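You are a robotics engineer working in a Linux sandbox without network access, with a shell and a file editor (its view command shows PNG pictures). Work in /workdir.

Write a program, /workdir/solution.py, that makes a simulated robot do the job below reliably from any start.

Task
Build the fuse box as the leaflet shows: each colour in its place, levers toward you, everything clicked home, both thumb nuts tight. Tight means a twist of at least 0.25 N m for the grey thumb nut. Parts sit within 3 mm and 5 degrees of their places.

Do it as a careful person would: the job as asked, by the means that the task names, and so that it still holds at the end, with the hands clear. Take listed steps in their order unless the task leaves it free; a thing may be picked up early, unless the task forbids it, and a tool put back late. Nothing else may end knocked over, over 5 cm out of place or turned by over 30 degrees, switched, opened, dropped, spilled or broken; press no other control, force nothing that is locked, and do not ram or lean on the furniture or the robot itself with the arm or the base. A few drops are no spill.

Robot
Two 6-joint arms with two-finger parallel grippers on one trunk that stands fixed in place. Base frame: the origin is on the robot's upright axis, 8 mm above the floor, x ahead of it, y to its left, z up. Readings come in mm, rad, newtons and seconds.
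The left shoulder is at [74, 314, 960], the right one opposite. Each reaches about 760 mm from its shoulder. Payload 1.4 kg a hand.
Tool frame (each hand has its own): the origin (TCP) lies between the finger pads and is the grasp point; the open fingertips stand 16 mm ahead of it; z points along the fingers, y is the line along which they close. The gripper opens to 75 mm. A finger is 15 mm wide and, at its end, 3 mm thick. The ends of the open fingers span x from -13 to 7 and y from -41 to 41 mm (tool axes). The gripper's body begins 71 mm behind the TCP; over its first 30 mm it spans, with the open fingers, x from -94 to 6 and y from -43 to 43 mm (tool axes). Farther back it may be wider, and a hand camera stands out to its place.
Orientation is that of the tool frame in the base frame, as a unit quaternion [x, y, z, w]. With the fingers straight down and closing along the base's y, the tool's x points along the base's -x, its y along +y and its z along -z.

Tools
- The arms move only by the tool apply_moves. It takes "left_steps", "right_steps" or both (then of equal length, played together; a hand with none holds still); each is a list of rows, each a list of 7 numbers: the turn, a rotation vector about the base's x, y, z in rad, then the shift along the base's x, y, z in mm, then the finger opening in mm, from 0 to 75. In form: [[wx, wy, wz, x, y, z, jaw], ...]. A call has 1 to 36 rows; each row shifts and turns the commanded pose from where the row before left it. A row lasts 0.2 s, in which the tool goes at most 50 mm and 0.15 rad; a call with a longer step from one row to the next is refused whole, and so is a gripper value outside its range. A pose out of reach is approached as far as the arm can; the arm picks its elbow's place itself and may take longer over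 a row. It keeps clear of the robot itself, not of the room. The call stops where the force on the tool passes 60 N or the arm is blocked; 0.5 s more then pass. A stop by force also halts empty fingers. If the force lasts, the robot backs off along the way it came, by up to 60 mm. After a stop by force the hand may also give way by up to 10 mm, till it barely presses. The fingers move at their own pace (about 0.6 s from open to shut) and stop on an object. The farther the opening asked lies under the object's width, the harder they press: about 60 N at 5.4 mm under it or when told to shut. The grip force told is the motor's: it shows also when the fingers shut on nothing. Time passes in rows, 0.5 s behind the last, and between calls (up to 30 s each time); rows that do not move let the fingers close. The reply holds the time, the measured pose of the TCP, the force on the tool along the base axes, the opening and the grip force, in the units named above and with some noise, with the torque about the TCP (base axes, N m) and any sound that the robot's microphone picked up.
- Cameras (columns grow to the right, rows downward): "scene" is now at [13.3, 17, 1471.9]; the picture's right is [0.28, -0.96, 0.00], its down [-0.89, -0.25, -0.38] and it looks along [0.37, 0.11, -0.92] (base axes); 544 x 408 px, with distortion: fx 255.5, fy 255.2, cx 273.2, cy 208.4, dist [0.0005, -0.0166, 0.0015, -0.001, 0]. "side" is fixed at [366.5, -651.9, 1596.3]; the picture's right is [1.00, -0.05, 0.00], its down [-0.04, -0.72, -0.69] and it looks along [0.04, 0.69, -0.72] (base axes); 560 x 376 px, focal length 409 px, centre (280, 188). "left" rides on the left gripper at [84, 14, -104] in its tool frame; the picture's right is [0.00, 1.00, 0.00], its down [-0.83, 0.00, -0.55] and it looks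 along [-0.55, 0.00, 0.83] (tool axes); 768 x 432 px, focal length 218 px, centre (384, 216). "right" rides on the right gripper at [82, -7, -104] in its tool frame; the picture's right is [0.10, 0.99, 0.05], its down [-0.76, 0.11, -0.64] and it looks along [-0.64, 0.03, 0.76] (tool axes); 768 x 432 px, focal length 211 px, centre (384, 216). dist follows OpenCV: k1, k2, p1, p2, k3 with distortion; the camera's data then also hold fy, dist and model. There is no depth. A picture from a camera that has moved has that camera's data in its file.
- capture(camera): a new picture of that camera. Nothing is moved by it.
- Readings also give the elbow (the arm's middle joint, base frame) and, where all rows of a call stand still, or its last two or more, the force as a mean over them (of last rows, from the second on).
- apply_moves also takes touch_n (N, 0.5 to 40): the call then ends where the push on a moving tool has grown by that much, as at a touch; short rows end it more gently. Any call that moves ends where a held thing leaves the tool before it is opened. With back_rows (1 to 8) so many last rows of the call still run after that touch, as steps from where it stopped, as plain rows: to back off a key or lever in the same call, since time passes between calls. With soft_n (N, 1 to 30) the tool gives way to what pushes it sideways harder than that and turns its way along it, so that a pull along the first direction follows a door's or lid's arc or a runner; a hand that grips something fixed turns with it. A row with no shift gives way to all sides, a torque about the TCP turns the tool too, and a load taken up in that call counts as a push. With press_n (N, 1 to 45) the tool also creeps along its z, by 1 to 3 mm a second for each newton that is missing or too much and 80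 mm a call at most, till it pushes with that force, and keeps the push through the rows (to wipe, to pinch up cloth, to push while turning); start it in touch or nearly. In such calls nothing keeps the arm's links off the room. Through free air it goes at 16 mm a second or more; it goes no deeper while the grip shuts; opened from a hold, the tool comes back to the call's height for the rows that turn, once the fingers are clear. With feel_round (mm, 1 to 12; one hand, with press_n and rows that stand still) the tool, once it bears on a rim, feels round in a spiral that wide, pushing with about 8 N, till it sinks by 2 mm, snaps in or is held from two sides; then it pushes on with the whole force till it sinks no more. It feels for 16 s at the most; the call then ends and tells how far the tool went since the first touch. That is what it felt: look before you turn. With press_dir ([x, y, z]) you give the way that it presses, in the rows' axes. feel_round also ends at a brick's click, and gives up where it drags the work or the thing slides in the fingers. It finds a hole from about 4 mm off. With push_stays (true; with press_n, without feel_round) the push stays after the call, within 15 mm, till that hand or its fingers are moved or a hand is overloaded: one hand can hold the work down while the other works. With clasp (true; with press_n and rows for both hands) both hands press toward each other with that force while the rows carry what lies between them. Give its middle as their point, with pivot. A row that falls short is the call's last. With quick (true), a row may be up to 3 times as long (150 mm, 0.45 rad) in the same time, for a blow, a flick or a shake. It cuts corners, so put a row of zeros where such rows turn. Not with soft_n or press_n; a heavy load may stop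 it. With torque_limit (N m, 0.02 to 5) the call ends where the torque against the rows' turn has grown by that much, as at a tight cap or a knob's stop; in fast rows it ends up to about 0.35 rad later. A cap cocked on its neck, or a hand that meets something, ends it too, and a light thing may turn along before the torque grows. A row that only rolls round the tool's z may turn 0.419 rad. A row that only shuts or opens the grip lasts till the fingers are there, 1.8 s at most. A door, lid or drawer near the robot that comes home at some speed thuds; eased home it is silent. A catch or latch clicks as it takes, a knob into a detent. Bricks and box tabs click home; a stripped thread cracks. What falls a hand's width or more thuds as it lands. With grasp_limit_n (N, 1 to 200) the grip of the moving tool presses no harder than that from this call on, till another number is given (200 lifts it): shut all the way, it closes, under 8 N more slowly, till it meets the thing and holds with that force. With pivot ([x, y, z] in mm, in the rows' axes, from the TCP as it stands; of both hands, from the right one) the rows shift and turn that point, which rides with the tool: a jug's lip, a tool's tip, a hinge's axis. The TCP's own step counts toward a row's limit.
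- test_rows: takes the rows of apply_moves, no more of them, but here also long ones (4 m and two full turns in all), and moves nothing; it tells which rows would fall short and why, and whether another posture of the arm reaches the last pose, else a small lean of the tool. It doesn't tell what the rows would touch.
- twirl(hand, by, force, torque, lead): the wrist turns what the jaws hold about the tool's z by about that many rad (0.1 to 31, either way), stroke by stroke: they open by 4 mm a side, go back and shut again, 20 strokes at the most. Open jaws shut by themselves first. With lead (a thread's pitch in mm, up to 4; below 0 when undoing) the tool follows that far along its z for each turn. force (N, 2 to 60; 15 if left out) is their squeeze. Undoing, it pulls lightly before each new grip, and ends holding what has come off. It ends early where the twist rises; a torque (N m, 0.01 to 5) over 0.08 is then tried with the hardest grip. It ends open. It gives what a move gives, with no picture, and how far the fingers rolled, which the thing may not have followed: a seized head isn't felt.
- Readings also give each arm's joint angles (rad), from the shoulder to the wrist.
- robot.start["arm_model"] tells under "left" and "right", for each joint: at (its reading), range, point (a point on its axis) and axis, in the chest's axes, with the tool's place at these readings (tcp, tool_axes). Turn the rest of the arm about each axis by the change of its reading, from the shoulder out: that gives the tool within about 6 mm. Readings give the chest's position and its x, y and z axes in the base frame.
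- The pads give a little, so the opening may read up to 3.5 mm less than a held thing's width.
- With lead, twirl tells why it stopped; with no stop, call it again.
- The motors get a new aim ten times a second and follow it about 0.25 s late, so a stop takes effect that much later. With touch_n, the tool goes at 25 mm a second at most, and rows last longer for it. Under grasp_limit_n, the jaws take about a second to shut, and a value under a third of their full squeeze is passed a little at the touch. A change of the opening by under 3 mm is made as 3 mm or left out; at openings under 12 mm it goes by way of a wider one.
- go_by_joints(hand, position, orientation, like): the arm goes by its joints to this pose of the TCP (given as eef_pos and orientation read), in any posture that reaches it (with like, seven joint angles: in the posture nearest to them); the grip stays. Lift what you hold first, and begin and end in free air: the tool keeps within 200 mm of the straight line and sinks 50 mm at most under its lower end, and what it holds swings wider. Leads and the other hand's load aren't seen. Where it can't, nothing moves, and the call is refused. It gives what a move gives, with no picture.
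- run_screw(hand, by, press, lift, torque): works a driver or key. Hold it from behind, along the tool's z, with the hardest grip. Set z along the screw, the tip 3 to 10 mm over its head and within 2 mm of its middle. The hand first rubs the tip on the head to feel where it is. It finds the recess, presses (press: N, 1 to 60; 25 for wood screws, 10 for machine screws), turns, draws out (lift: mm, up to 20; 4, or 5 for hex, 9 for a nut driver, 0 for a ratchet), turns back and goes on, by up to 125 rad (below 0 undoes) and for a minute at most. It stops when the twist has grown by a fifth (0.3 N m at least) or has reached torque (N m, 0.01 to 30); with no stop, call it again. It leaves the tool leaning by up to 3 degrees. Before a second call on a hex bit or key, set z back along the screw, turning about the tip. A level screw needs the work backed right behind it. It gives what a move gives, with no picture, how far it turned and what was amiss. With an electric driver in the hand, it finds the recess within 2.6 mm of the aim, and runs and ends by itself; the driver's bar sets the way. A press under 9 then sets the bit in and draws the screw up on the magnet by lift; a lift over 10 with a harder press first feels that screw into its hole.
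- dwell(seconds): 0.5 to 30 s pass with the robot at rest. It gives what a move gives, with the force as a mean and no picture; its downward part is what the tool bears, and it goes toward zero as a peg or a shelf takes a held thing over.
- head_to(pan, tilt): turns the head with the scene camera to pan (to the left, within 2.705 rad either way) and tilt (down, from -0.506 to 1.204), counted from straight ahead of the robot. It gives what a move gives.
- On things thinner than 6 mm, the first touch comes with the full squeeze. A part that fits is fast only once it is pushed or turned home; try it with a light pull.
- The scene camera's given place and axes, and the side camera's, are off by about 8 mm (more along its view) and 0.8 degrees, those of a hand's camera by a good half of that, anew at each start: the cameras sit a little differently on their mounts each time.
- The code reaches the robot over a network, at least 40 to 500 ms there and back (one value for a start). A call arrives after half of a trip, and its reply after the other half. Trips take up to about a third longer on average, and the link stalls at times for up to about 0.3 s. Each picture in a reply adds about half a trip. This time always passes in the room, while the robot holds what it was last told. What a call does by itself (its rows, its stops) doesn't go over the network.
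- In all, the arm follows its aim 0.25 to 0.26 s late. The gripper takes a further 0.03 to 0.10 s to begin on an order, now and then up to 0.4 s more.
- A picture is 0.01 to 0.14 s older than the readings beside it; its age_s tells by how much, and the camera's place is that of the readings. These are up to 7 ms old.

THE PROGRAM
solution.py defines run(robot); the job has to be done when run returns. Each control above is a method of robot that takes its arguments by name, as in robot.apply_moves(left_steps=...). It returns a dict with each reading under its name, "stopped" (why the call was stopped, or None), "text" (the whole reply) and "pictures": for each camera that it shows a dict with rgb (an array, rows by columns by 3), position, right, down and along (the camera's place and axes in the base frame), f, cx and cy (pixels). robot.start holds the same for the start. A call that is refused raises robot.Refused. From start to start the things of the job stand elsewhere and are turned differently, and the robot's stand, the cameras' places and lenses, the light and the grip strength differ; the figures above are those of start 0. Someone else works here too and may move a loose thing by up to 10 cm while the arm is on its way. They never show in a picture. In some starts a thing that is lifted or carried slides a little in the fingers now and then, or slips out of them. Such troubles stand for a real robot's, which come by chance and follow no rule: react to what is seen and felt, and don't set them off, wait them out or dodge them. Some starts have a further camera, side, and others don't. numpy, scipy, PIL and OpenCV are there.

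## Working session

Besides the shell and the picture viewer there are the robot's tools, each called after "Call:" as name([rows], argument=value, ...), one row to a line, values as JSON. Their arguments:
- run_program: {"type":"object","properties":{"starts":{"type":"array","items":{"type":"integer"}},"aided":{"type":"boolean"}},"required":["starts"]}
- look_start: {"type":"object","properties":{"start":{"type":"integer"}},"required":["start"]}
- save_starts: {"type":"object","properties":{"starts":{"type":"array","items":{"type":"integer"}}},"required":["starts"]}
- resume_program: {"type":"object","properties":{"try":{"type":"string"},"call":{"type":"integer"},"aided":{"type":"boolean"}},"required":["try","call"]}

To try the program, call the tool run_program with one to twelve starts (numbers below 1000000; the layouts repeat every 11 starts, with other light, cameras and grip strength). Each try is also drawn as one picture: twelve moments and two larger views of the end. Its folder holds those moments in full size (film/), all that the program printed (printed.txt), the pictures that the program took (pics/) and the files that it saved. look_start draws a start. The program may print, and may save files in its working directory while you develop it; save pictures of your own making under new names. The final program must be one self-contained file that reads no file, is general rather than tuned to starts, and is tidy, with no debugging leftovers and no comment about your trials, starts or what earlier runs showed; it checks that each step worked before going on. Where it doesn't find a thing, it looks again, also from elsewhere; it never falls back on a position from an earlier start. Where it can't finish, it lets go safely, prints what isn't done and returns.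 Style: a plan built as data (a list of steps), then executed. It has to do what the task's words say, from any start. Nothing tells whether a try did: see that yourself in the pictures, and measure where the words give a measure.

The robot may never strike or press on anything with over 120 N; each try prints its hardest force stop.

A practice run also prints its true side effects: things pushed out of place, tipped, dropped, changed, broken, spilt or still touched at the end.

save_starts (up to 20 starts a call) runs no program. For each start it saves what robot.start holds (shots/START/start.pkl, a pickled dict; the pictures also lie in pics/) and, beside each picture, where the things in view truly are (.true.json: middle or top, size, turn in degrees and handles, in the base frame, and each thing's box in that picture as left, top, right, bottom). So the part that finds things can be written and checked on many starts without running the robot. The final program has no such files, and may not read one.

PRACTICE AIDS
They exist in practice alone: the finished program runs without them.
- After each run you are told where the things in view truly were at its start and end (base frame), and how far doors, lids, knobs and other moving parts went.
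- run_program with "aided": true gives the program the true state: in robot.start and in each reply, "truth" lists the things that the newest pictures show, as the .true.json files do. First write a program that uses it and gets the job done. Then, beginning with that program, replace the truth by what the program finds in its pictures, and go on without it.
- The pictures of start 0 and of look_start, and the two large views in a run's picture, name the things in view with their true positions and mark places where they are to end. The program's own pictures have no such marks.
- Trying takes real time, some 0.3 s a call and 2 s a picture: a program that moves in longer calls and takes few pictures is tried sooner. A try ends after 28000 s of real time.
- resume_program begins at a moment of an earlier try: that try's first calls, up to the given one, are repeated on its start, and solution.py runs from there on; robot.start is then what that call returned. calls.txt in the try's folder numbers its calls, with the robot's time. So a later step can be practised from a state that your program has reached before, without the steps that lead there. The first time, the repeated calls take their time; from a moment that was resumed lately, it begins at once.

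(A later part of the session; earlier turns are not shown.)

View /workdir/v/a.png

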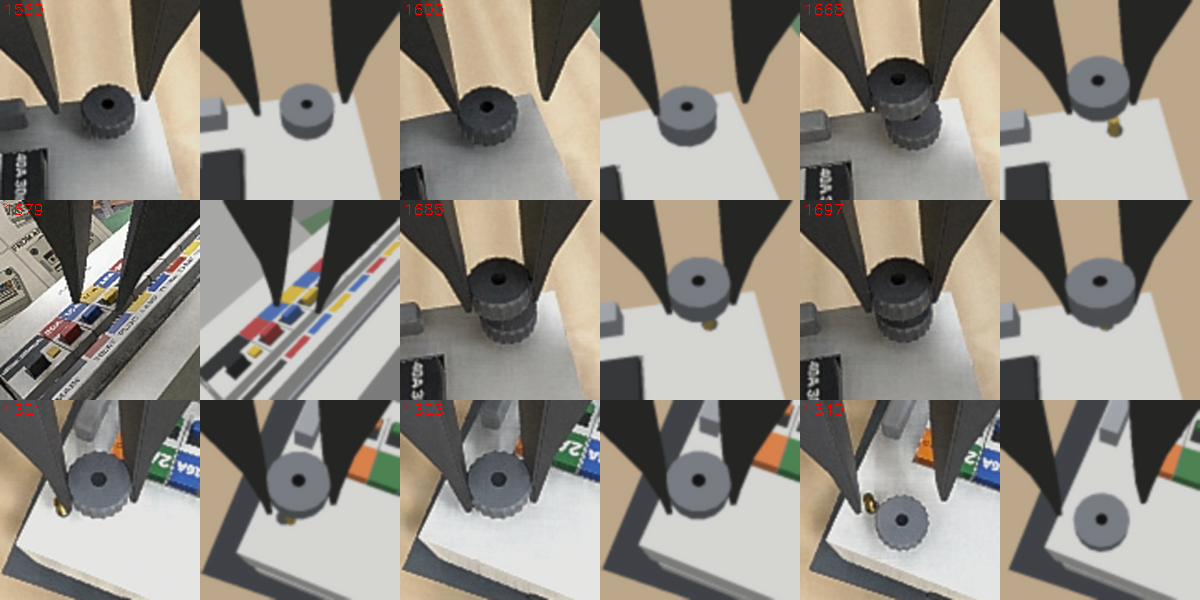

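```bash
cd /workdir; wc -l src/*; cat src/j_work.py
```

```text
    20 src/a_head.py
   159 src/b_geom.py
    80 src/c2_kinds.py
   132 src/c_models.py
   237 src/d_see.py
    79 src/e_arm.py
   268 src/f_find.py
   299 src/g_world.py
   475 src/h_plan.py
   317 src/i_move.py
   490 src/j_work.py
    51 src/k_job.py
  2607 total


# --------------------------------------------------------------------------------------------
# Handling parts
# --------------------------------------------------------------------------------------------

IN_HAND = np.array([0.8, 0.15, 0.8, 0.7 * DEG, 1.5 * DEG, 0.7 * DEG])    # how a part may shift when it is gripped
LIGHT_PUSH, FIRM_PUSH, HARD_PUSH = 5.0, 18.0, 48.0      # N
SNUG, TIGHT = 0.18, 0.42        # N m
HOLD_POINTS = [(x, -68, 42.9) for x in (-100, -50, 0, 50, 100)]     # on the cover
PATIENCE = 5        # setbacks in one step
DITHER = [(0, 0), (0, 0), (1, 0), (-1, 0), (0, 1), (0, -1), (1.7, 1), (-1.7, -1), (1.7, -1), (-1.7, 1)]


class Fitter(Crew):
    def __init__(self, robot):
        super().__init__(robot)
        self.fitted = {}

    def seat(self, step):
        """The place for a step's part, counted from the base or from the fitted part that bears it."""
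        place = np.array(step.place) * self.world.scale
        for part, done in self.fitted.items():
            if done.kind == step.on:
                return part.pose @ shift(place - np.array(done.place) * self.world.scale)
        return self.world.base.pose @ shift(place)

    def nearest_hand(self, point):
        free = [hand for hand in self.hands if not self.world.held_by(hand)]
        return min(free, key=lambda hand: np.linalg.norm(point - ROOT[hand.side]))

    def seek(self, parts):
        """Looks for lost parts: where they were last, then all over the table."""
        world, views = self.world, []
        rounds = [[(self.nearest_hand(p), np.r_[p[:2], world.ground(p)[0]], distance, UP) for distance in (240, 280, 280, 320)]
                  for p in (part.last_place for part in parts) if p is not None]
        rounds += [[(hand, *spot) for spot in self.tour(hand)] for hand in self.hands]
        for spots in rounds:
            for hand, target, distance, toward in spots:
                self.park(self.other(hand))
                views.append(self.look_at(hand, target, distance, 95, toward=toward, unlike=views))
            self.spot(Search(views, world), parts)
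            if all(part.rel is not None for part in parts):
                return

    def take(self, hand, part, grasp):
        """Shuts the fingers on a part and makes it the hand's.  The pads centre it and square it up."""
        world, grasps = self.world, grasps_of(part.kind, self.world.scale)
        G, width = grasps.poses[grasp], grasps.widths[grasp]
        self.open(hand, 0, grasp_limit_n=20 if grasps.by_teeth[grasp] else 200)
        if not width - 4.5 < hand.width < width + 5 or hand.width < 0.8:
            missed = f'the fingers shut to {hand.width:.1f} mm, not {width:.1f} mm'
            self.open(hand, max(width, hand.width) + 9)
            if not isinstance(part.parent, Hand):
                world.lose(part)
            raise Setback(missed)
        off = gap(shift(PAD_MIDDLE), inv(hand.pose) @ part.pose @ G @ shift(PAD_MIDDLE)) * [1, 0, 1, 0, 1, 0]
        pads = hand.pose @ shift(PAD_MIDDLE)
        world.put(part, pads @ twist(off) @ shift(-PAD_MIDDLE) @ inv(G), hand, IN_HAND, pads)
        part.grasp, part.grip_width = grasp, hand.width

    def pick(self, part, leg):
        world, hand, grasps = self.world, leg.hand, grasps_of(part.kind, self.world.scale)
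        self.park(self.other(hand))
        world.put(part, leg.pose, part.parent, spread(1.5, 60 / part.shape.radius, 0.4))
        relief, opening = world.relief(), grasps.askew(part.pose, leg.skew)[1][leg.grasp]

        def tool():
            return off_ground(world, *grasps.askew(part.pose, leg.skew))[leg.grasp]

        hand.jaw = opening
        hand.open_to(opening)
        height = self.clear_above(hand, raised(tool(), 16), relief)[2, 3] - tool()[2, 3]
        self.travel(hand, raised(tool(), height), relief)
        views = [self.examine(hand, part)]
        for side in (1, -1):
            if part.doubts.max() > -0.3:
                self.go_before(hand, part.centre, 170, toward=side * part.pose[:3, 2] * [1, 1, 0] + 0.7 * UP, unlike=views)
                views.append(self.examine(hand, part))
        if len(views) > 1:
            hand.jaw = opening
            self.travel(hand, raised(tool(), height), relief)
            self.look(hand)
        self.settle(hand, raised(tool(), height - 6), 1.0)
        self.look(hand)
        self.settle(hand, raised(tool(), height - 6), 1.0)
        self.step(hand, (6 - height) * UP, 8)
        self.look(hand)
        if self.settle(hand, tool(), 0.8, tries=3) > 2.5:
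            raise Setback(f'the fingers do not get round the {part.kind}')
        if grasps.by_teeth[leg.grasp]:
            self.step(hand, 3.5 * part.pose[:3, 2] - 2.5 * UP, 2)
        self.take(hand, part, leg.grasp)
        self.step(hand, 3 * UP, 3)
        self.line(hand, self.clear_above(hand, self.aimed_pose(hand), world.relief()), 12)
        self.check_grip(hand)
        self.examine(hand, part)

    def drag(self, part, leg):
        """Sets the shut fingertips lightly on a part and slides it along."""
        world, hand, relief = self.world, leg.hand, self.world.relief()
        self.park(self.other(hand))
        self.open(hand, 0)
        world.put(part, leg.pose, world.board, spread(2, 80 / part.shape.radius, 0.15))
        tip = lowest_tip(leg.tool)

        def tool(height):
            moved = apply(part.pose @ inv(leg.pose) @ leg.tool - leg.tool, tip)
            return shift(moved * [1, 1, 0] + height * UP) @ leg.tool

        self.travel(hand, self.clear_above(hand, tool(16), relief), relief)
        self.examine(hand, part)
        self.line(hand, tool(4), 8)
        self.look(hand)
        self.settle(hand, tool(2), 1.0, [tip], 4)
        loads = [braced(hand.side, hand.aim, share * LIGHT_PUSH * UP, tip) for share in np.linspace(0, 1, 5)]
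        way = self.straight(hand, raised(self.aimed_pose(hand), -2), shift(leg.way) @ tool(0), 7)
        loads += [braced(hand.side, aim, LIGHT_PUSH * (UP - 0.3 * unit(leg.way)), tip) for aim in way]
        self.play(hand, loads, rest=2, slack=30)
        self.play(hand, between(hand.aim, way[-1], 4, 1), slack=30)
        world.put(part, shift(leg.way) @ part.pose, world.board, spread(4, 5, 0.1))
        self.line(hand, self.clear_above(hand, raised(self.aimed_pose(hand), 16), world.relief()), 6)
        self.examine(hand, part)

    def check_grip(self, hand):
        part = self.world.held_by(hand)
        if part and hand.width < min(0.8 + part.grip_width / 4, part.grip_width - 0.8):
            self.world.lose(part)
            raise Setback(f'the {part.kind} has slipped out')

    def check_hold(self, hand, part, *things):
        """Sees how the part sits in the fingers."""
        self.check_grip(hand)
        self.world.loosen(part, IN_HAND * 0.5, hand.pose @ shift(PAD_MIDDLE))
        self.look(hand, part, *things)

    def let_go(self, hand, part, parent, T):
        """Opens the fingers and lifts them.  The part is expected to come to rest at T."""
        self.open(hand, max(hand.width + 9, 15))
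        distance, angle = apart(part.pose, T)
        self.line(hand, raised(self.aimed_pose(hand), 10), 10)
        self.world.put(part, T, parent, spread(1 + distance / 3, 50 / part.shape.radius + angle / 2))
        self.line(hand, self.clear_above(hand, raised(self.aimed_pose(hand), 5), self.world.relief()), 10)
        self.look(hand, self.world.base, part)

    def lay(self, part, leg):
        world, hand, relief = self.world, part.parent, self.world.relief()
        self.park(self.other(hand))
        self.travel(hand, self.clear_above(hand, leg.pose @ inv(part.rel), relief), relief)
        self.check_hold(hand, part)
        self.settle(hand, raised(leg.pose @ inv(part.rel), 4), 1.5, apply(part.rel, part.shape.corners))
        self.lower(hand, (leg.pose @ inv(part.rel))[2, 3] - 0.7)
        self.ease(hand)
        self.let_go(hand, part, world.board, part.pose)

    def hand_over(self, part, leg):
        world, giver, taker, grasps = self.world, part.parent, leg.hand, grasps_of(part.kind, self.world.scale)
        G, relief = grasps.poses[leg.grasp], world.relief()
        self.park(taker)
        self.travel(giver, leg.pose @ inv(part.rel), relief)
        self.check_hold(giver, part)
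        taker.jaw = grasps.openings[leg.grasp] + 4
        self.travel(taker, part.pose @ G @ shift(0, 0, -60), relief)
        self.examine(taker, part)
        for back, tolerance in ((35, 3), (18, 1.2), (0, 0.8)):
            self.settle(taker, part.pose @ G @ shift(0, 0, -back), tolerance)
            self.look(taker)
        self.look(giver)
        self.settle(taker, part.pose @ G, 0.8)
        self.take(taker, part, leg.grasp)
        self.open(giver, giver.width + 12)
        self.line(giver, self.aimed_pose(giver) @ shift(0, 0, -50), 12)
        self.look(giver)
        self.park(giver)

    def fit(self, part, leg, step):
        """Lowers a held part into its place, a little to another side each time that it does not go in."""
        world, hand, relief, snaps = self.world, part.parent, self.world.relief(), self.snaps

        def tool(height, x=0.0, y=0.0):
            return self.seat(step) @ shift(x, y, height) @ leg.pose @ inv(part.rel)

        def align(T, tolerance, tries=8):
            self.settle(hand, T, tolerance, apply(part.rel, part.shape.corners), tries)

        def look(*things):
            for eye in eyes:
                self.look(eye, *things)

        def height():
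            corners = apply(part.rel, part.shape.corners)
            return np.percentile((apply(hand.pose, corners) - apply(tool(0), corners))[:, 2], 70)

        self.park(self.other(hand))
        self.travel(hand, self.clear_above(hand, tool(step.entry, step.aside), relief), relief)
        self.jog(0.5)
        self.check_hold(hand, part, world.base)
        for level in np.arange(step.entry + 2, height() + 12, 16)[::-1]:
            align(tool(min(level, max(height(), step.entry + 2)), step.aside), 1.8, 3)
        vain_pushes = 0
        for x, y in DITHER:
            eyes = self.watch(hand, part) + [hand]
            for tolerance in (1.0, 0.6):
                look()
                align(tool(step.entry, x + step.aside / 10, y), tolerance)
            self.lower(hand, tool(step.release)[2, 3])
            if height() > step.release + step.proud:
                self.rub(hand, part)
                self.lower(hand, tool(step.release)[2, 3])
            world.loosen(part, IN_HAND, hand.pose @ shift(PAD_MIDDLE))
            look()
            if height() < step.release + 4.5:
                self.park(self.other(hand))
                force = min(HARD_PUSH, 4 / abs(leverage(hand.side, hand.arm.q, PAD_MIDDLE)[3:, 2]).max())
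                if not step.snaps or self.snaps > snaps or self.press(hand, force, PAD_MIDDLE):
                    break
                vain_pushes += 1
                if force < 0.9 * HARD_PUSH or vain_pushes == 3:
                    break
            self.step(hand, (tool(max(step.entry + 1, height() + 3))[2, 3] - self.aimed_pose(hand)[2, 3]) * UP, 6)
            self.jog(1.0)
            self.check_hold(hand, part, world.base)
        else:
            self.lay(part, Route(world, part).put_down())
            raise Setback(f'the {part.kind} does not go into its place')
        self.ease(hand)
        self.let_go(hand, part, world.base, self.seat(step) @ shift(0, 0, step.thread) @ leg.pose)

        def home():
            return self.snaps > snaps if step.snaps else self.in_place(part, step)

        if step.push and not home():
            self.push_home(part, step)
        if not home():
            raise Setback(f'the {part.kind} is not home')

    def jog(self, size):
        """Allows for the box, and the cover on it, having been pushed a little."""
        for thing in [self.world.base, *(part for part in self.fitted if part.kind == 'cover')]:
            self.world.loosen(thing, spread(size, 0.4 * size, 0.1))

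    def in_place(self, part, step):
        """Whether a part is seen to sit in its place, or on the thread over it."""
        middle = shift(part.shape.middle)
        offs = [gap(self.seat(step) @ middle, part.pose @ twin @ middle) for twin in KINDS[part.kind].twins]
        off = min(offs, key=lambda off: np.linalg.norm(off[3:]))
        if step.thread:
            off[2], off[5] = max(off[2] - step.thread - 2, 0), 0
        return part.seen and np.linalg.norm(off[:3]) < 2.5 and np.linalg.norm(off[3:]) < (4.5 + step.thread) * DEG

    def watch(self, hand, part):
        """Brings the other hand's camera to see a held part from the side.  Lists that hand if it gets there."""
        watcher, top = self.other(hand), apply(part.pose, part.shape.high * UP)
        side = unit(np.cross(UP, hand.camera.pose[:3, 3] - hand.pose[:3, 3]))
        try:
            self.go_before(watcher, top, 190, toward=side * np.sign(side @ (ROOT[watcher.side] - top)) + UP)
        except Setback:
            return []
        return [watcher]

    def lower(self, hand, level):
        """Goes down in short steps till the tool is at a level, or touches something."""
        for _ in range(12):
            if hand.force[2] < TOUCH and hand.pose[2, 3] > level + 0.7:
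                self.step(hand, max(level - hand.pose[2, 3], -4) * UP, 2, rest=2)

    def rub(self, hand, part):
        """Circles and twists a part that bears lightly on a rim, so that it finds its way in."""
        start, centre = self.aimed_pose(hand), shift(part.centre)
        sizes, angles = np.sin(np.linspace(0, np.pi, 24)), np.arange(24) * 50 * DEG
        moves = [shift(2.8 * size * np.cos(a), 2.8 * size * np.sin(a), 0) @ turn('z', 1.2 * size * np.sin(0.6 * a))
                 for size, a in zip(sizes, angles)]
        self.play(hand, [self.aim_for(hand, centre @ move @ inv(centre) @ start) for move in moves], rest=2)
        self.jog(0.5)

    def touch(self, hands, thing, points, avoided=None):
        """Sets a hand's shut fingertips on one of some points of a thing, clear of the other hand's `avoided` poses."""
        world, relief, ways = self.world, self.world.relief(), []
        for hand, point in itertools.product(hands, points):
            poses = facing(hand.side, apply(thing.pose, point)) @ LEANS @ shift(0, 0, -TIP)
            cost = reach_cost(hand, poses) + relief.cost(raised(poses, 5), 0) + 8 * (1 + poses[:, 2, 2]) + abs(poses[:, 2, 1])
            if avoided is not None:
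                room = least_gap(arm_balls(hand.side, poses), arm_balls(self.other(hand).side, avoided)).min(1)
                cost += np.where(room > 35, 100 / np.maximum(room, 35), np.inf)
            ways.append((cost.min(), hand, inv(thing.pose) @ poses[np.argmin(cost)]))
        cost, hand, G = min(ways, key=lambda way: way[0])
        if not np.isfinite(cost):
            return None
        self.park(self.other(hand))
        self.open(hand, 0)
        high = self.clear_above(hand, thing.pose @ G, relief)
        height = high[2, 3] - (thing.pose @ G)[2, 3]
        self.travel(hand, high, relief)
        self.look(hand, world.base)
        self.settle(hand, raised(thing.pose @ G, height - 5), 1.0, [[0, 0, TIP]])
        self.step(hand, (5 - height) * UP, 4)
        self.lower(hand, hand.pose[2, 3] - 8)
        return hand

    def push_home(self, part, step):
        """Pushes a part down with shut fingertips."""
        world = self.world
        proud = part.centre[2] - apply(self.seat(step), part.shape.middle)[2]
        point = apply(inv(part.pose) @ raised(self.seat(step), proud), np.array(step.push) * world.scale)
        hand = self.touch(self.hands, part, [point])
        if hand:
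            self.press(hand, HARD_PUSH if step.snaps else FIRM_PUSH, [0, 0, TIP])
            self.step(hand, 25 * UP)
            world.put(part, raised(part.pose, -proud), world.base, spread(2, 2))
            self.look(hand, world.base)

    @contextmanager
    def pressing(self, hand, force, point):
        """Pushes straight down ever harder, till something snaps home or the force is reached, and later eases off."""
        snaps, start, load = self.snaps, hand.aim, np.zeros(3)
        out = unit((apply(hand.pose, WRIST) - ROOT[hand.side]) * [1, 1, 0])
        try:
            for _ in range(16):
                if self.snaps > snaps or hand.force[2] > force - 1.5:
                    break
                aside = hand.force * [1, 1, 0] - 0.75 * out * (out @ hand.force)    # friction shows most along the arm
                load += min(4.5, force - hand.force[2]) * UP - 0.6 * aside
                self.play(hand, between(hand.aim, braced(hand.side, start, load, point), 5, 2.5), rest=2)
            yield
        finally:
            self.play(hand, between(hand.aim, start, 8, 4), rest=2)

    def press(self, hand, force, point):
        snaps = self.snaps
        with self.pressing(hand, force, point):
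            return self.snaps > snaps

    def ease(self, hand):
        for _ in range(5):
            if hand.force[2] > 3:
                self.step(hand, 0.55 * hand.force[2] * UP, 6, rest=2)

    def longest_stroke(self, step, relief, opening):
        """The hand and grasp that turn a nut the farthest in one stroke, and the stroke's headings."""
        found, headings = [], np.arange(540, 0, -7.5)
        for hand, lean in itertools.product(self.hands, range(-20, 56, 5)):
            G = shift(0, 0, 13) @ turn('y', 180 - lean) @ shift(-PAD_MIDDLE)
            poses = self.seat(step) @ np.array([turn('z', heading) for heading in headings]) @ G
            cost = np.maximum(reach_cost(hand, poses), reach_cost(hand, raised(poses, 15))) + relief.cost(poses, opening)
            for count in range(4, 25):
                worst = np.lib.stride_tricks.sliding_window_view(cost, count).max(1)
                first = np.argmin(worst)
                found.append((worst[first] + 60 / count + abs(lean) / 50, hand, G, headings[first:first + count]))
        cost, *stroke = min(found, key=lambda stroke: stroke[0])
        if not np.isfinite(cost):
            raise Setback('no hand can turn the nut')
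        return stroke

    def tighten(self, part, step):
        """Screws a nut down while the other hand holds the box."""
        world, opening = self.world, 2 * part.shape.high[0] + 9
        hand, G, headings = self.longest_stroke(step, world.relief([part]), opening)
        cover = next(thing for thing in self.fitted if thing.kind == 'cover')

        def tool(heading):
            return self.seat(step) @ turn('z', heading) @ G

        stroke = np.array([raised(tool(heading), height) for heading in headings for height in (0, 50)])
        helper = self.touch([self.other(hand)], cover, np.array(HOLD_POINTS) * world.scale, stroke)
        if not helper:
            self.park(self.other(hand))
        with self.pressing(helper, FIRM_PUSH, [0, 0, TIP]) if helper else nullcontext():
            hand.jaw = opening
            self.travel(hand, self.clear_above(hand, raised(tool(headings[0]), 20), world.relief()), world.relief())
            self.look(hand, world.base)
            self.settle(hand, raised(tool(headings[0]), 18), 1.5, [PAD_MIDDLE], 3)
            self.line(hand, tool(headings[0]), 8)
            tight = any(self.turn_nut(hand, part, tool, headings, turned > 8 * 360)
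                        for turned in np.arange(0, 11 * 360, np.ptp(headings)))
            self.line(hand, self.clear_above(hand, raised(self.aimed_pose(hand), 20), world.relief()), 10)
            self.park(hand)
        if not tight:
            if (part.pose - self.seat(step))[2, 3] > step.thread - 1:
                world.put(part, part.pose, world.board, spread(1, 3))     # it has not caught, and can be lifted off
            raise Setback('the nut does not get tight')

    def turn_nut(self, hand, part, tool, headings, overdue):
        """One stroke with a grip that slips before the thread is hurt, and a hard one if the nut is snug."""
        opening = hand.jaw

        def swivel(headings, **options):
            return self.play(hand, [self.aim_for(hand, tool(heading)) for heading in headings], **options)

        def grip(force):
            self.world.loosen(part, spread(0.2, 0.3, 3), part.pose)
            self.jog(0.3)
            self.look(hand)
            self.settle(hand, tool(headings[0]), 1.5, [PAD_MIDDLE], 2)
            self.open(hand, 0, grasp_limit_n=force)
            if hand.width < opening / 2:
                self.world.lose(part)
                raise Setback('the nut has come off')

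        def go_back():
            self.open(hand, opening)
            at = np.argmin([apart(tool(heading), hand.pose)[1] for heading in headings])
            aims = [self.aim_for(hand, tool(heading)) for heading in headings[at::-1]]
            self.play(hand, between(hand.aim, aims[0], 20) + aims[1:])

        grip(18)
        snug = swivel(headings, torque_limit=SNUG + 0.04)['stopped'] or hand.torque[2] > SNUG or overdue
        print('nut', hand.torque, hand.force.round(), hand.width, snug, _fmt(inv(tool(0)) @ part.pose), _fmt(self.world.base.rel))
        go_back()
        if not snug:
            return False
        grip(200)
        twists = [0.0]
        for heading in np.arange(headings[0], headings[-1], -2.0)[1:]:
            swivel([heading], rest=2)
            twists.append(hand.torque[2])
            if np.mean(twists[-2:]) >= TIGHT or len(twists) > 8 and max(twists[-3:]) < SNUG - 0.04:
                break
        print('final', twists)
        if np.mean(twists[-2:]) < TIGHT:
            go_back()
            return False
        swivel([heading + 2])
        self.open(hand, opening)
        return True

    def bring(self, step):
        """Takes a part of the step's kind from where it lies to its place.  Tells whether that has worked."""
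        actions = {'drag': self.drag, 'pick': self.pick, 'lay': self.lay, 'pass': self.hand_over,
                   'fit': lambda part, leg: self.fit(part, leg, step)}
        shunned, part, leg, placed, setbacks = [], None, None, False, 0
        for _ in range(80):
            try:
                if placed:
                    if step.thread:
                        self.tighten(part, step)
                    self.fitted[part] = step
                    return True
                if leg and leg.then and sits_well(self.world, part):
                    leg = leg.then
                else:
                    part, leg = self.choose(step, shunned)
                if leg.action == 'pick' and part.kind == step.kind:
                    shunned.append((leg.hand, leg.grasp))
                actions[leg.action](part, leg)
                placed = leg.action == 'fit'
            except Setback as trouble:
                print(f'{step.kind}: {trouble}')
                leg, placed, setbacks = None, placed and part.parent is self.world.base, setbacks + 1
                if setbacks > PATIENCE:
                    break
        return False

    def choose(self, step, shunned):
        """The part that is easiest to bring, or one that is in its way, and its next leg."""
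        world, goal = self.world, raised(self.seat(step), step.release)
        for hand in self.hands:
            self.check_grip(hand)
            if part := world.held_by(hand):
                leg = part.kind == step.kind and Route(world, part, goal, shunned).next_leg()
                return part, leg or Route(world, part).put_down()
        loose = [part for part in world.parts if part not in self.fitted]
        wanted = [part for part in loose if part.kind == step.kind]
        if all(part.rel is None for part in wanted):
            self.seek(wanted)
        wanted = [part for part in wanted if part.rel is not None]
        others = [part for part in loose if part.rel is not None and part not in wanted]
        for part, route in itertools.product(wanted, [Route(world, other) for other in others if other.kind == step.hinders]):
            if route.hindered_by((part.shape, goal)) and (leg := route.next_leg()):
                return route.part, leg
        ways = [(part, leg) for part in wanted if (leg := Route(world, part, goal, shunned).next_leg())]
        if ways:
            return min(ways, key=lambda way: way[1].cost)
        for part in wanted:
            effort = {other: np.linalg.norm(other.centre - part.centre) + 2 * other.shape.radius for other in others}
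            for other in sorted(effort, key=effort.get):
                if effort[other] < 270 and (leg := Route(world, other).next_leg()):
                    return other, leg
            world.lose(part)
        raise Setback('no way to bring it is found' if wanted else 'it is not in sight')

    def withdraw(self):
        """Lays down what the hands hold, and takes them away from the work."""
        for hand in sorted(self.hands, key=lambda hand: not self.world.held_by(hand)):
            with suppress(Setback):
                self.check_grip(hand)
                if part := self.world.held_by(hand):
                    self.lay(part, Route(self.world, part).put_down())
            with suppress(Setback):
                self.open(hand, max(hand.width + 9, 15))
                self.park(hand)
```

```bash
cd /workdir; cat src/i_move.py
```

```text
# --------------------------------------------------------------------------------------------
# Moving and looking
# --------------------------------------------------------------------------------------------

TOUCH = 5.5     # N; an upward force over this is more than the joints' friction
DETOURS = [(0, 0), (60, 0), (0, 60), (60, 60), (120, 0), (0, 120), (120, 60)]   # toward the arm's root, away from the other hand


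class Setback(Exception):
    """An action did not work out; the step looks again and tries anew."""


def between(A, B, mm, degrees=6.0):
    """Poses on the straight way from A to B, at most so far apart."""
    distance, angle = apart(A, B)
    count = int(max(distance / mm, angle / degrees)) + 1
    return [nudge(A, gap(A, B) * (k + 1) / count) for k in range(count)]


def swing(side, a, b, mm=42.0, degrees=7.8):
    """Poses on the way from one set of joint angles to another, at most so far apart."""
    poses = linkage(side, np.linspace(a, b, 21))[0]
    distance, angle = np.max([apart(A, B) for A, B in zip(poses, poses[1:])], axis=0) * 20
    return list(linkage(side, np.linspace(a, b, int(max(distance / mm, angle / degrees)) + 2)[1:])[0])


class Crew:
    """The robot's two hands at work in the world."""

    def __init__(self, robot):
        self.robot, self.world = robot, World(robot.start)
        self.hands = list(self.world.hands.values())
        self.snaps = 0

    def other(self, hand):
        return self.hands[hand is self.hands[0]]

    def play(self, hand, aims, rest=1, slack=14, **options):
        """Leads the hand through these aims, which are poses as the arm reads them."""
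        aims = [hand.aim, *aims]
        aims += aims[-1:] * rest
        rows = [[*np.roll(gap(A, B), 3).tolist(), float(hand.jaw)] for A, B in zip(aims, aims[1:])]
        for first in range(0, len(rows), 36):
            hand.aim = aims[min(first + 36, len(rows))]
            self.send(hand, rows[first:first + 36], **options)
            if apart(hand.reached, hand.aim)[0] > slack + 2.5 * abs(hand.force[2]):
                self.send(hand, [[0] * 6 + rows[-1][6:]] * 3)
                hand.aim = hand.reached
                raise Setback(f'the {hand.side} arm fell short')
        if np.linalg.norm(hand.force) < TOUCH:      # the robot's own sum of all rows drifts
            hand.aim = nudge(hand.aim, 0.15 * gap(hand.aim, hand.reached))

    def send(self, hand, rows, **options):
        reply = self.robot.apply_moves(**{hand.side + '_steps': rows}, **options)
        self.snaps += any(word in reply['text'].partition('heard')[2] for word in ('snap', 'click'))
        for each in self.hands:
            each.read(reply)
            if reply['stopped']:
                each.aim = each.reached
        if reply['stopped']:
            raise Setback(reply['stopped'].partition(';')[0])

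    def open(self, hand, width, **options):
        hand.jaw = min(width, 75.0)
        self.play(hand, [], rest=2, **options)

    def aim_for(self, hand, T):
        """The aim that brings the tool truly to a pose, or as near to it as the arm reaches."""
        for _ in range(60):
            q, margin = hand.reach(T)
            if margin > 1:
                return linkage(hand.side, q)[0]
            if (q > LOWEST + 0.01).all() and (q < HIGHEST - 0.01).all():
                T = shift(-3 * unit((apply(T, WRIST) - ROOT[hand.side]) * [1, 1, 0])) @ T
            else:
                q = np.clip(q, LOWEST + 0.03, HIGHEST - 0.03)
                T = nudge(T, gap(T, linkage(hand.side, q + hand.arm.bends(q))[0] @ hand.rel) * [0, 0, 0, 0.3, 0.3, 0.3])
        raise Setback('a pose is out of reach')

    def aimed_pose(self, hand):
        """Where the tool would truly be if it were at its aim."""
        q = joints(hand.side, hand.aim)[0]
        return linkage(hand.side, q + hand.arm.bends(q))[0] @ hand.rel

    def straight(self, hand, A, B, pace):
        aims = [self.aim_for(hand, T) for T in [A] + between(A, B, pace)]
        return [T for a, b in zip(aims, aims[1:]) for T in between(a, b, 40)]

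    def line(self, hand, T, pace=20.0, **options):
        return self.play(hand, self.straight(hand, self.aimed_pose(hand), T, pace), **options)

    def step(self, hand, vector, pace=20.0, **options):
        return self.line(hand, shift(vector) @ self.aimed_pose(hand), pace, **options)

    def settle(self, hand, T, tolerance, points=None, tries=8):
        """Corrects the aim till the points (tool frame) are where this pose has them.  Returns their miss."""
        points = np.array([[0, -15, TIP], [0, 15, TIP]]) if points is None else points
        for attempt in range(tries + 1):
            miss = np.linalg.norm((apply(T, points) - apply(hand.pose, points)) * [1, 1, 0.5], axis=1).max()
            if miss < tolerance * (1 + 0.05 * attempt) or attempt == tries or self.held_up(hand):
                return miss
            self.line(hand, nudge(self.aimed_pose(hand), gap(hand.pose, T) * (0.9 if miss > 2 else 0.65)))

    def held_up(self, hand):
        """Whether something keeps the hand from its aim."""
        return hand.force[2] > TOUCH or np.linalg.norm(gap(hand.pose, self.aimed_pose(hand))[:2]) > 4

    def room_between(self, hand, poses, sunk=0.0):
        """For each pose of a hand, about its distance from the other arm, even if that sinks so far.

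        The robot keeps its arms apart as it reads them, so that counts as well as where they truly are."""
        other = self.other(hand)
        true = [poses, np.array([other.pose, raised(other.pose, -sunk)])]
        read = [linkage(each.side, each.reach(T)[0])[0] for each, T in zip((hand, other), true)]
        return np.min([least_gap(arm_balls(hand.side, A), arm_balls(other.side, B)) for A, B in (true, read)], axis=(0, 2))

    def free(self, hand, poses, relief):
        """Whether the hand, with what it holds, is well clear of everything at each pose."""
        poses, part = np.array(poses), self.world.held_by(hand)
        clear = np.isfinite(relief.cost(poses, hand.width, CLEAR) + relief.cost(poses, max(hand.jaw, hand.width), CLEAR))
        if part:
            clear &= relief.over(poses @ part.rel, skin(part.shape.solids, 12), CLEAR).min(1) > 0
        return clear

    def clear_above(self, hand, T, relief):
        """The lowest pose over T at which the hand is well clear."""
        poses = [raised(T, height) for height in range(0, 200, 4)]
        return poses[np.argmax(np.r_[self.free(hand, poses, relief)[:-1], True])]

    def way_to(self, hand, T, relief, sunk=0.0):
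        """Aims that take the hand to a pose that is well clear, over what is in the way and round the other arm."""
        start = self.aimed_pose(hand)
        lifted = self.clear_above(hand, start, relief)
        rooms = self.room_between(hand, np.array([lifted, T]), sunk)
        enough = min(rooms[0] - 3, max(rooms[1] - 3, -5), 14 + sunk / 2)

        def detour(end, room, inward, aside, level):
            wrist = apply(end, WRIST)
            ways = unit(np.array([ROOT[hand.side] - wrist, wrist - apply(self.other(hand).pose, WRIST)]) * [1, 1, 0])
            return shift([inward, aside] @ ways * (room < 200) + max(level - end[2, 3], 0) * UP) @ end

        for sideways, extra in itertools.product(DETOURS, (-np.inf, 0, 25, 50, 80, 120, 170)):
            with suppress(Setback):
                level = max(lifted[2, 3], T[2, 3]) + extra
                A, B = (detour(end, room, *sideways, level) for end, room in zip((lifted, T), rooms))
                up = self.straight(hand, start, lifted, 25) + self.straight(hand, lifted, A, 25)
                a, b = (joints(hand.side, aim)[0] for aim in (up[-1], self.aim_for(hand, B)))
                way = swing(hand.side, a + hand.arm.bends(a), b + hand.arm.bends(b), 10, 4)
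                way = np.array(between(lifted, A, 10) + way + between(B, T, 10)[:-1])
                if self.room_between(hand, way, sunk).min() > enough:
                    free = self.free(hand, raised(way, 2), relief)
                    if free[min(np.argmax(free), 4):].all():
                        return up + swing(hand.side, a, b) + self.straight(hand, B, T, 25)

    def travel(self, hand, T, relief):
        aims = self.way_to(hand, T, relief)
        if not aims:
            raise Setback(f'there is no free way for the {hand.side} hand')
        self.play(hand, aims)

    def park(self, hand):
        T = facing(hand.side, [240, 520 * np.sign(ROOT[hand.side][1]), 970])
        if apart(hand.aim, T)[0] > 60:
            self.travel(hand, T, self.world.relief())

    def photo(self, hand):
        view = View(self.robot.capture(camera=hand.side)['pictures'][hand.side])
        view.develop(hand.gain, hand.palette)
        return view

    def look(self, hand, *things):
        """Takes a picture and corrects the estimates by it.  The things named may have slid."""
        view = self.photo(hand)
        self.world.enter(hand, view)
        for thing in things:
            self.world.catch_up(hand, view, thing)
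        self.world.observe(hand, view)
        return view

    def examine(self, hand, part):
        """Looks at a part from near by, to make sure of where and which way round it is."""
        view = self.look(hand, part)
        view.own = [item for item in view.own if item[0] is not part.shape]
        search = Search([view], self.world, [part])
        if part.shown >= 25:
            if not isinstance(part.parent, Hand) and (part.support < 0.12 or search.has_moved(part)):
                self.world.lose(part)
                raise Setback(f'the {part.kind} is not where it was')
            if not self.make_out(search, part):
                raise Setback(f'the {part.kind} is another way round')
        return view

    def make_out(self, search, part):
        """Adds what the views tell about which way round a part is.  Tells whether the estimate stands."""
        poses, odds = search.rivals(part)
        part.doubts = np.maximum(part.doubts + odds, -1)
        if part.doubts.max() < 0.02:
            return True
        self.world.put(part, poses[part.doubts.argmax()], part.parent, spread(1.0, 40 / part.shape.radius))
        part.doubts = np.array([-min(part.doubts.max(), 0.15)])
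        return False

    def vantage(self, hand, target, distance, relief, toward=UP, unlike=()):
        """A tool pose whose camera sees the target from about this distance and direction, and its cost."""
        turns = np.array([turn('x', side) @ turn('y', -pitch) @ turn('z', roll) for side in (-50, -25, 0, 25, 50)
                          for pitch in range(-15, 61, 15) for roll in range(-105, 106, 30)])
        rays = unit(np.array([[0, -0.3, 1], [-0.5, -0.25, 1], [0.5, -0.25, 1]]))
        factors = np.repeat([1, 1.25, 1.55, 1.9], len(rays))
        aims = apply(hand.camera.rel, np.tile(rays, (4, 1)) * distance * factors[:, None])
        poses = (facing(hand.side, target) @ turns[:, None] @ np.array([shift(-aim) for aim in aims])).reshape(-1, 4, 4)
        sight = (poses @ hand.camera.rel)[:, :3, 3] - target
        cost = 3 * np.tile(factors, len(turns)) - 4 * unit(sight) @ unit(toward) + reach_cost(hand, poses) * 2
        cost += 0.15 * abs(hand.reach(poses)[0] - hand.arm.q).max(1)
        for view in unlike:
            cost += 2.5 * np.exp(-(np.linalg.norm(unit(sight) - unit(view.pose[:3, 3] - target), axis=1) / 0.5) ** 2)
        some = np.argsort(cost)[:min(600, np.isfinite(cost).sum())]
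        line = target + unit(sight[some])[:, None] * np.arange(25, 150, 8)[:, None]
        cost[some] += 4 * (relief.over(np.eye(4)[None], line.reshape(-1, 3), BARE).reshape(len(some), -1).min(1) < 0)
        for centre, radius in zip(apply(self.other(hand).pose, BALLS[2:, :3]), BALLS[2:, 3]):
            cost[some] += 2 * (np.linalg.norm(line - centre, axis=2).min(1) < 0.8 * radius)
        return poses[some], cost[some]

    def look_at(self, hand, target, distance, blind=False, **wishes):
        """Brings the camera before a target.  `blind`: keeps over the height that any part may have."""
        self.go_before(hand, target, distance, blind, **wishes)
        return self.look(hand)

    def go_before(self, hand, target, distance, blind=False, **wishes):
        world = self.world
        poses, cost = self.vantage(hand, target, distance, world.relief(), **wishes)
        extra = [(Shape([block(600, 330, (0, blind), 'unknown')]), world.board.pose)] if blind else []
        extra += [(part.shape, part.pose) for part in [world.held_by(self.other(hand))] if part]
        relief = world.relief(extra=extra)
        if not world.held_by(hand):
            hand.jaw = 15.0
        room = self.room_between(hand, poses, 25)
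        cost += relief.cost(poses, 15, WIDE) + np.where(room > 32, 40 / np.maximum(room, 32), np.inf)
        for k in np.argsort(cost)[:min(40, np.isfinite(cost).sum()):8]:
            aims = self.way_to(hand, poses[k], relief, 25)
            if aims:
                return self.play(hand, aims)
        raise Setback('there is no place to look from')

    def find_kit(self):
        """Finds the box roughly with the head's camera."""
        world = self.world
        for pan in (None, 0, -0.4, 0.4):
            if pan is not None:
                self.robot.head_to(pan=pan, tilt=1.1)
            view = View(self.robot.capture(camera='scene')['pictures']['scene'])
            likeness, T = find_base(view, world.kit_shapes(), shift(480, 0, 748) @ turn('z', -90), 360, range(-40, 41, 4))
            if likeness > 0.45:
                world.put(world.board, T, None, spread(0, 0))
                world.put(world.base, T, world.board, spread(0, 0))
                return world.doubt()
        raise Setback('the box is not in sight')

    def tour(self, hand):
        """The spots that a hand looks at in a survey, with distances and directions."""
        k = -np.sign(ROOT[hand.side][1])
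        spots = [(0, 0, 330, 0.3, -0.6), (0, 0, 280, 0.9, 0), (0, 0, 280, -0.3, -0.6), (70, 190, 250, 0, 0),
                 (230, 130, 260, -0.3, -0.1), (380, 130, 260, 0.5, -0.2), (400, -30, 260, 0.4, -0.2),
                 (300, -40, 250, 0, -0.7), (200, -70, 250, -0.2, 0)]
        board = self.world.board.pose
        return [(apply(board, [k * x, y, 10]), distance, board[:3, :3] @ [k * a, b, 1]) for x, y, distance, a, b in spots]

    def survey(self):
        """Learns the arms' errors, the kit's size and colours, and where the parts lie."""
        world, taken = self.world, []
        for hand in self.hands:
            home = facing(hand.side, [240, 520 * np.sign(ROOT[hand.side][1]), 970])
            self.play(hand, swing(hand.side, joints(hand.side, hand.aim)[0], joints(hand.side, home)[0]))
        self.find_kit()
        for hand in self.hands:
            for number, (target, distance, toward) in enumerate(self.tour(hand)):
                self.go_before(hand, target, distance, 95 if number else 130, toward=toward)
                view = self.photo(hand)
                world.enter(hand, view)
                if number == 0 or number < 3 and not world.base.seen:
                    world.assume(hand, world.base, find_base(view, world.kit_shapes(), world.base.pose, 90, range(-9, 10, 3))[1])
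                world.observe(hand, view)
                taken.append((hand, hand.width, view))
            self.park(hand)
            hand.gain, hand.palette = learn_colours([view for each, _, view in taken if each is hand], world.items())
        world.doubt()
        for hand, width, view in taken:
            parked = hand.arm.q
            view.develop(hand.gain, hand.palette)
            hand.open_to(width)
            world.enter(hand, view)
            world.observe(hand, view)
            hand.arm.read(parked)
        world.fix_scale()
        search = Search([view for *_, view in taken], world)
        search.explain(world.items()[:-1])
        T, support = search.settle(Shape(leaflet_model(208, 'white')), world.scenery()[-1][1], (12, 12, 8, 5, 3))
        if support > 0.15:
            world.leaflet_rel = inv(world.board.pose) @ T
        self.spot(search, world.parts)

    def spot(self, search, parts):
        """Finds these parts in the search's views.  Devices that lie on their side are told apart last."""
        world = self.world
        for lying in (False, True):
            for part in parts:
                kind = KINDS[part.kind]
                if part.rel is not None:
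                    continue
                search.explain(world.items())
                rests = kind.rests[:1] if part.kind in ROW and not lying else kind.rests
                T = search.find(part, rests, kind.paints + ('white',) * (lying and part.kind in ROW), 0.35 if lying else 0.45)
                if T is not None:
                    world.put(part, T, world.board, spread(1.0, 40 / part.shape.radius))
                    part.doubts = np.array([kind.unlikeliness(T) - kind.unlikeliness(T @ A) for A in kind.look_alikes])
                    self.make_out(search, part)
```

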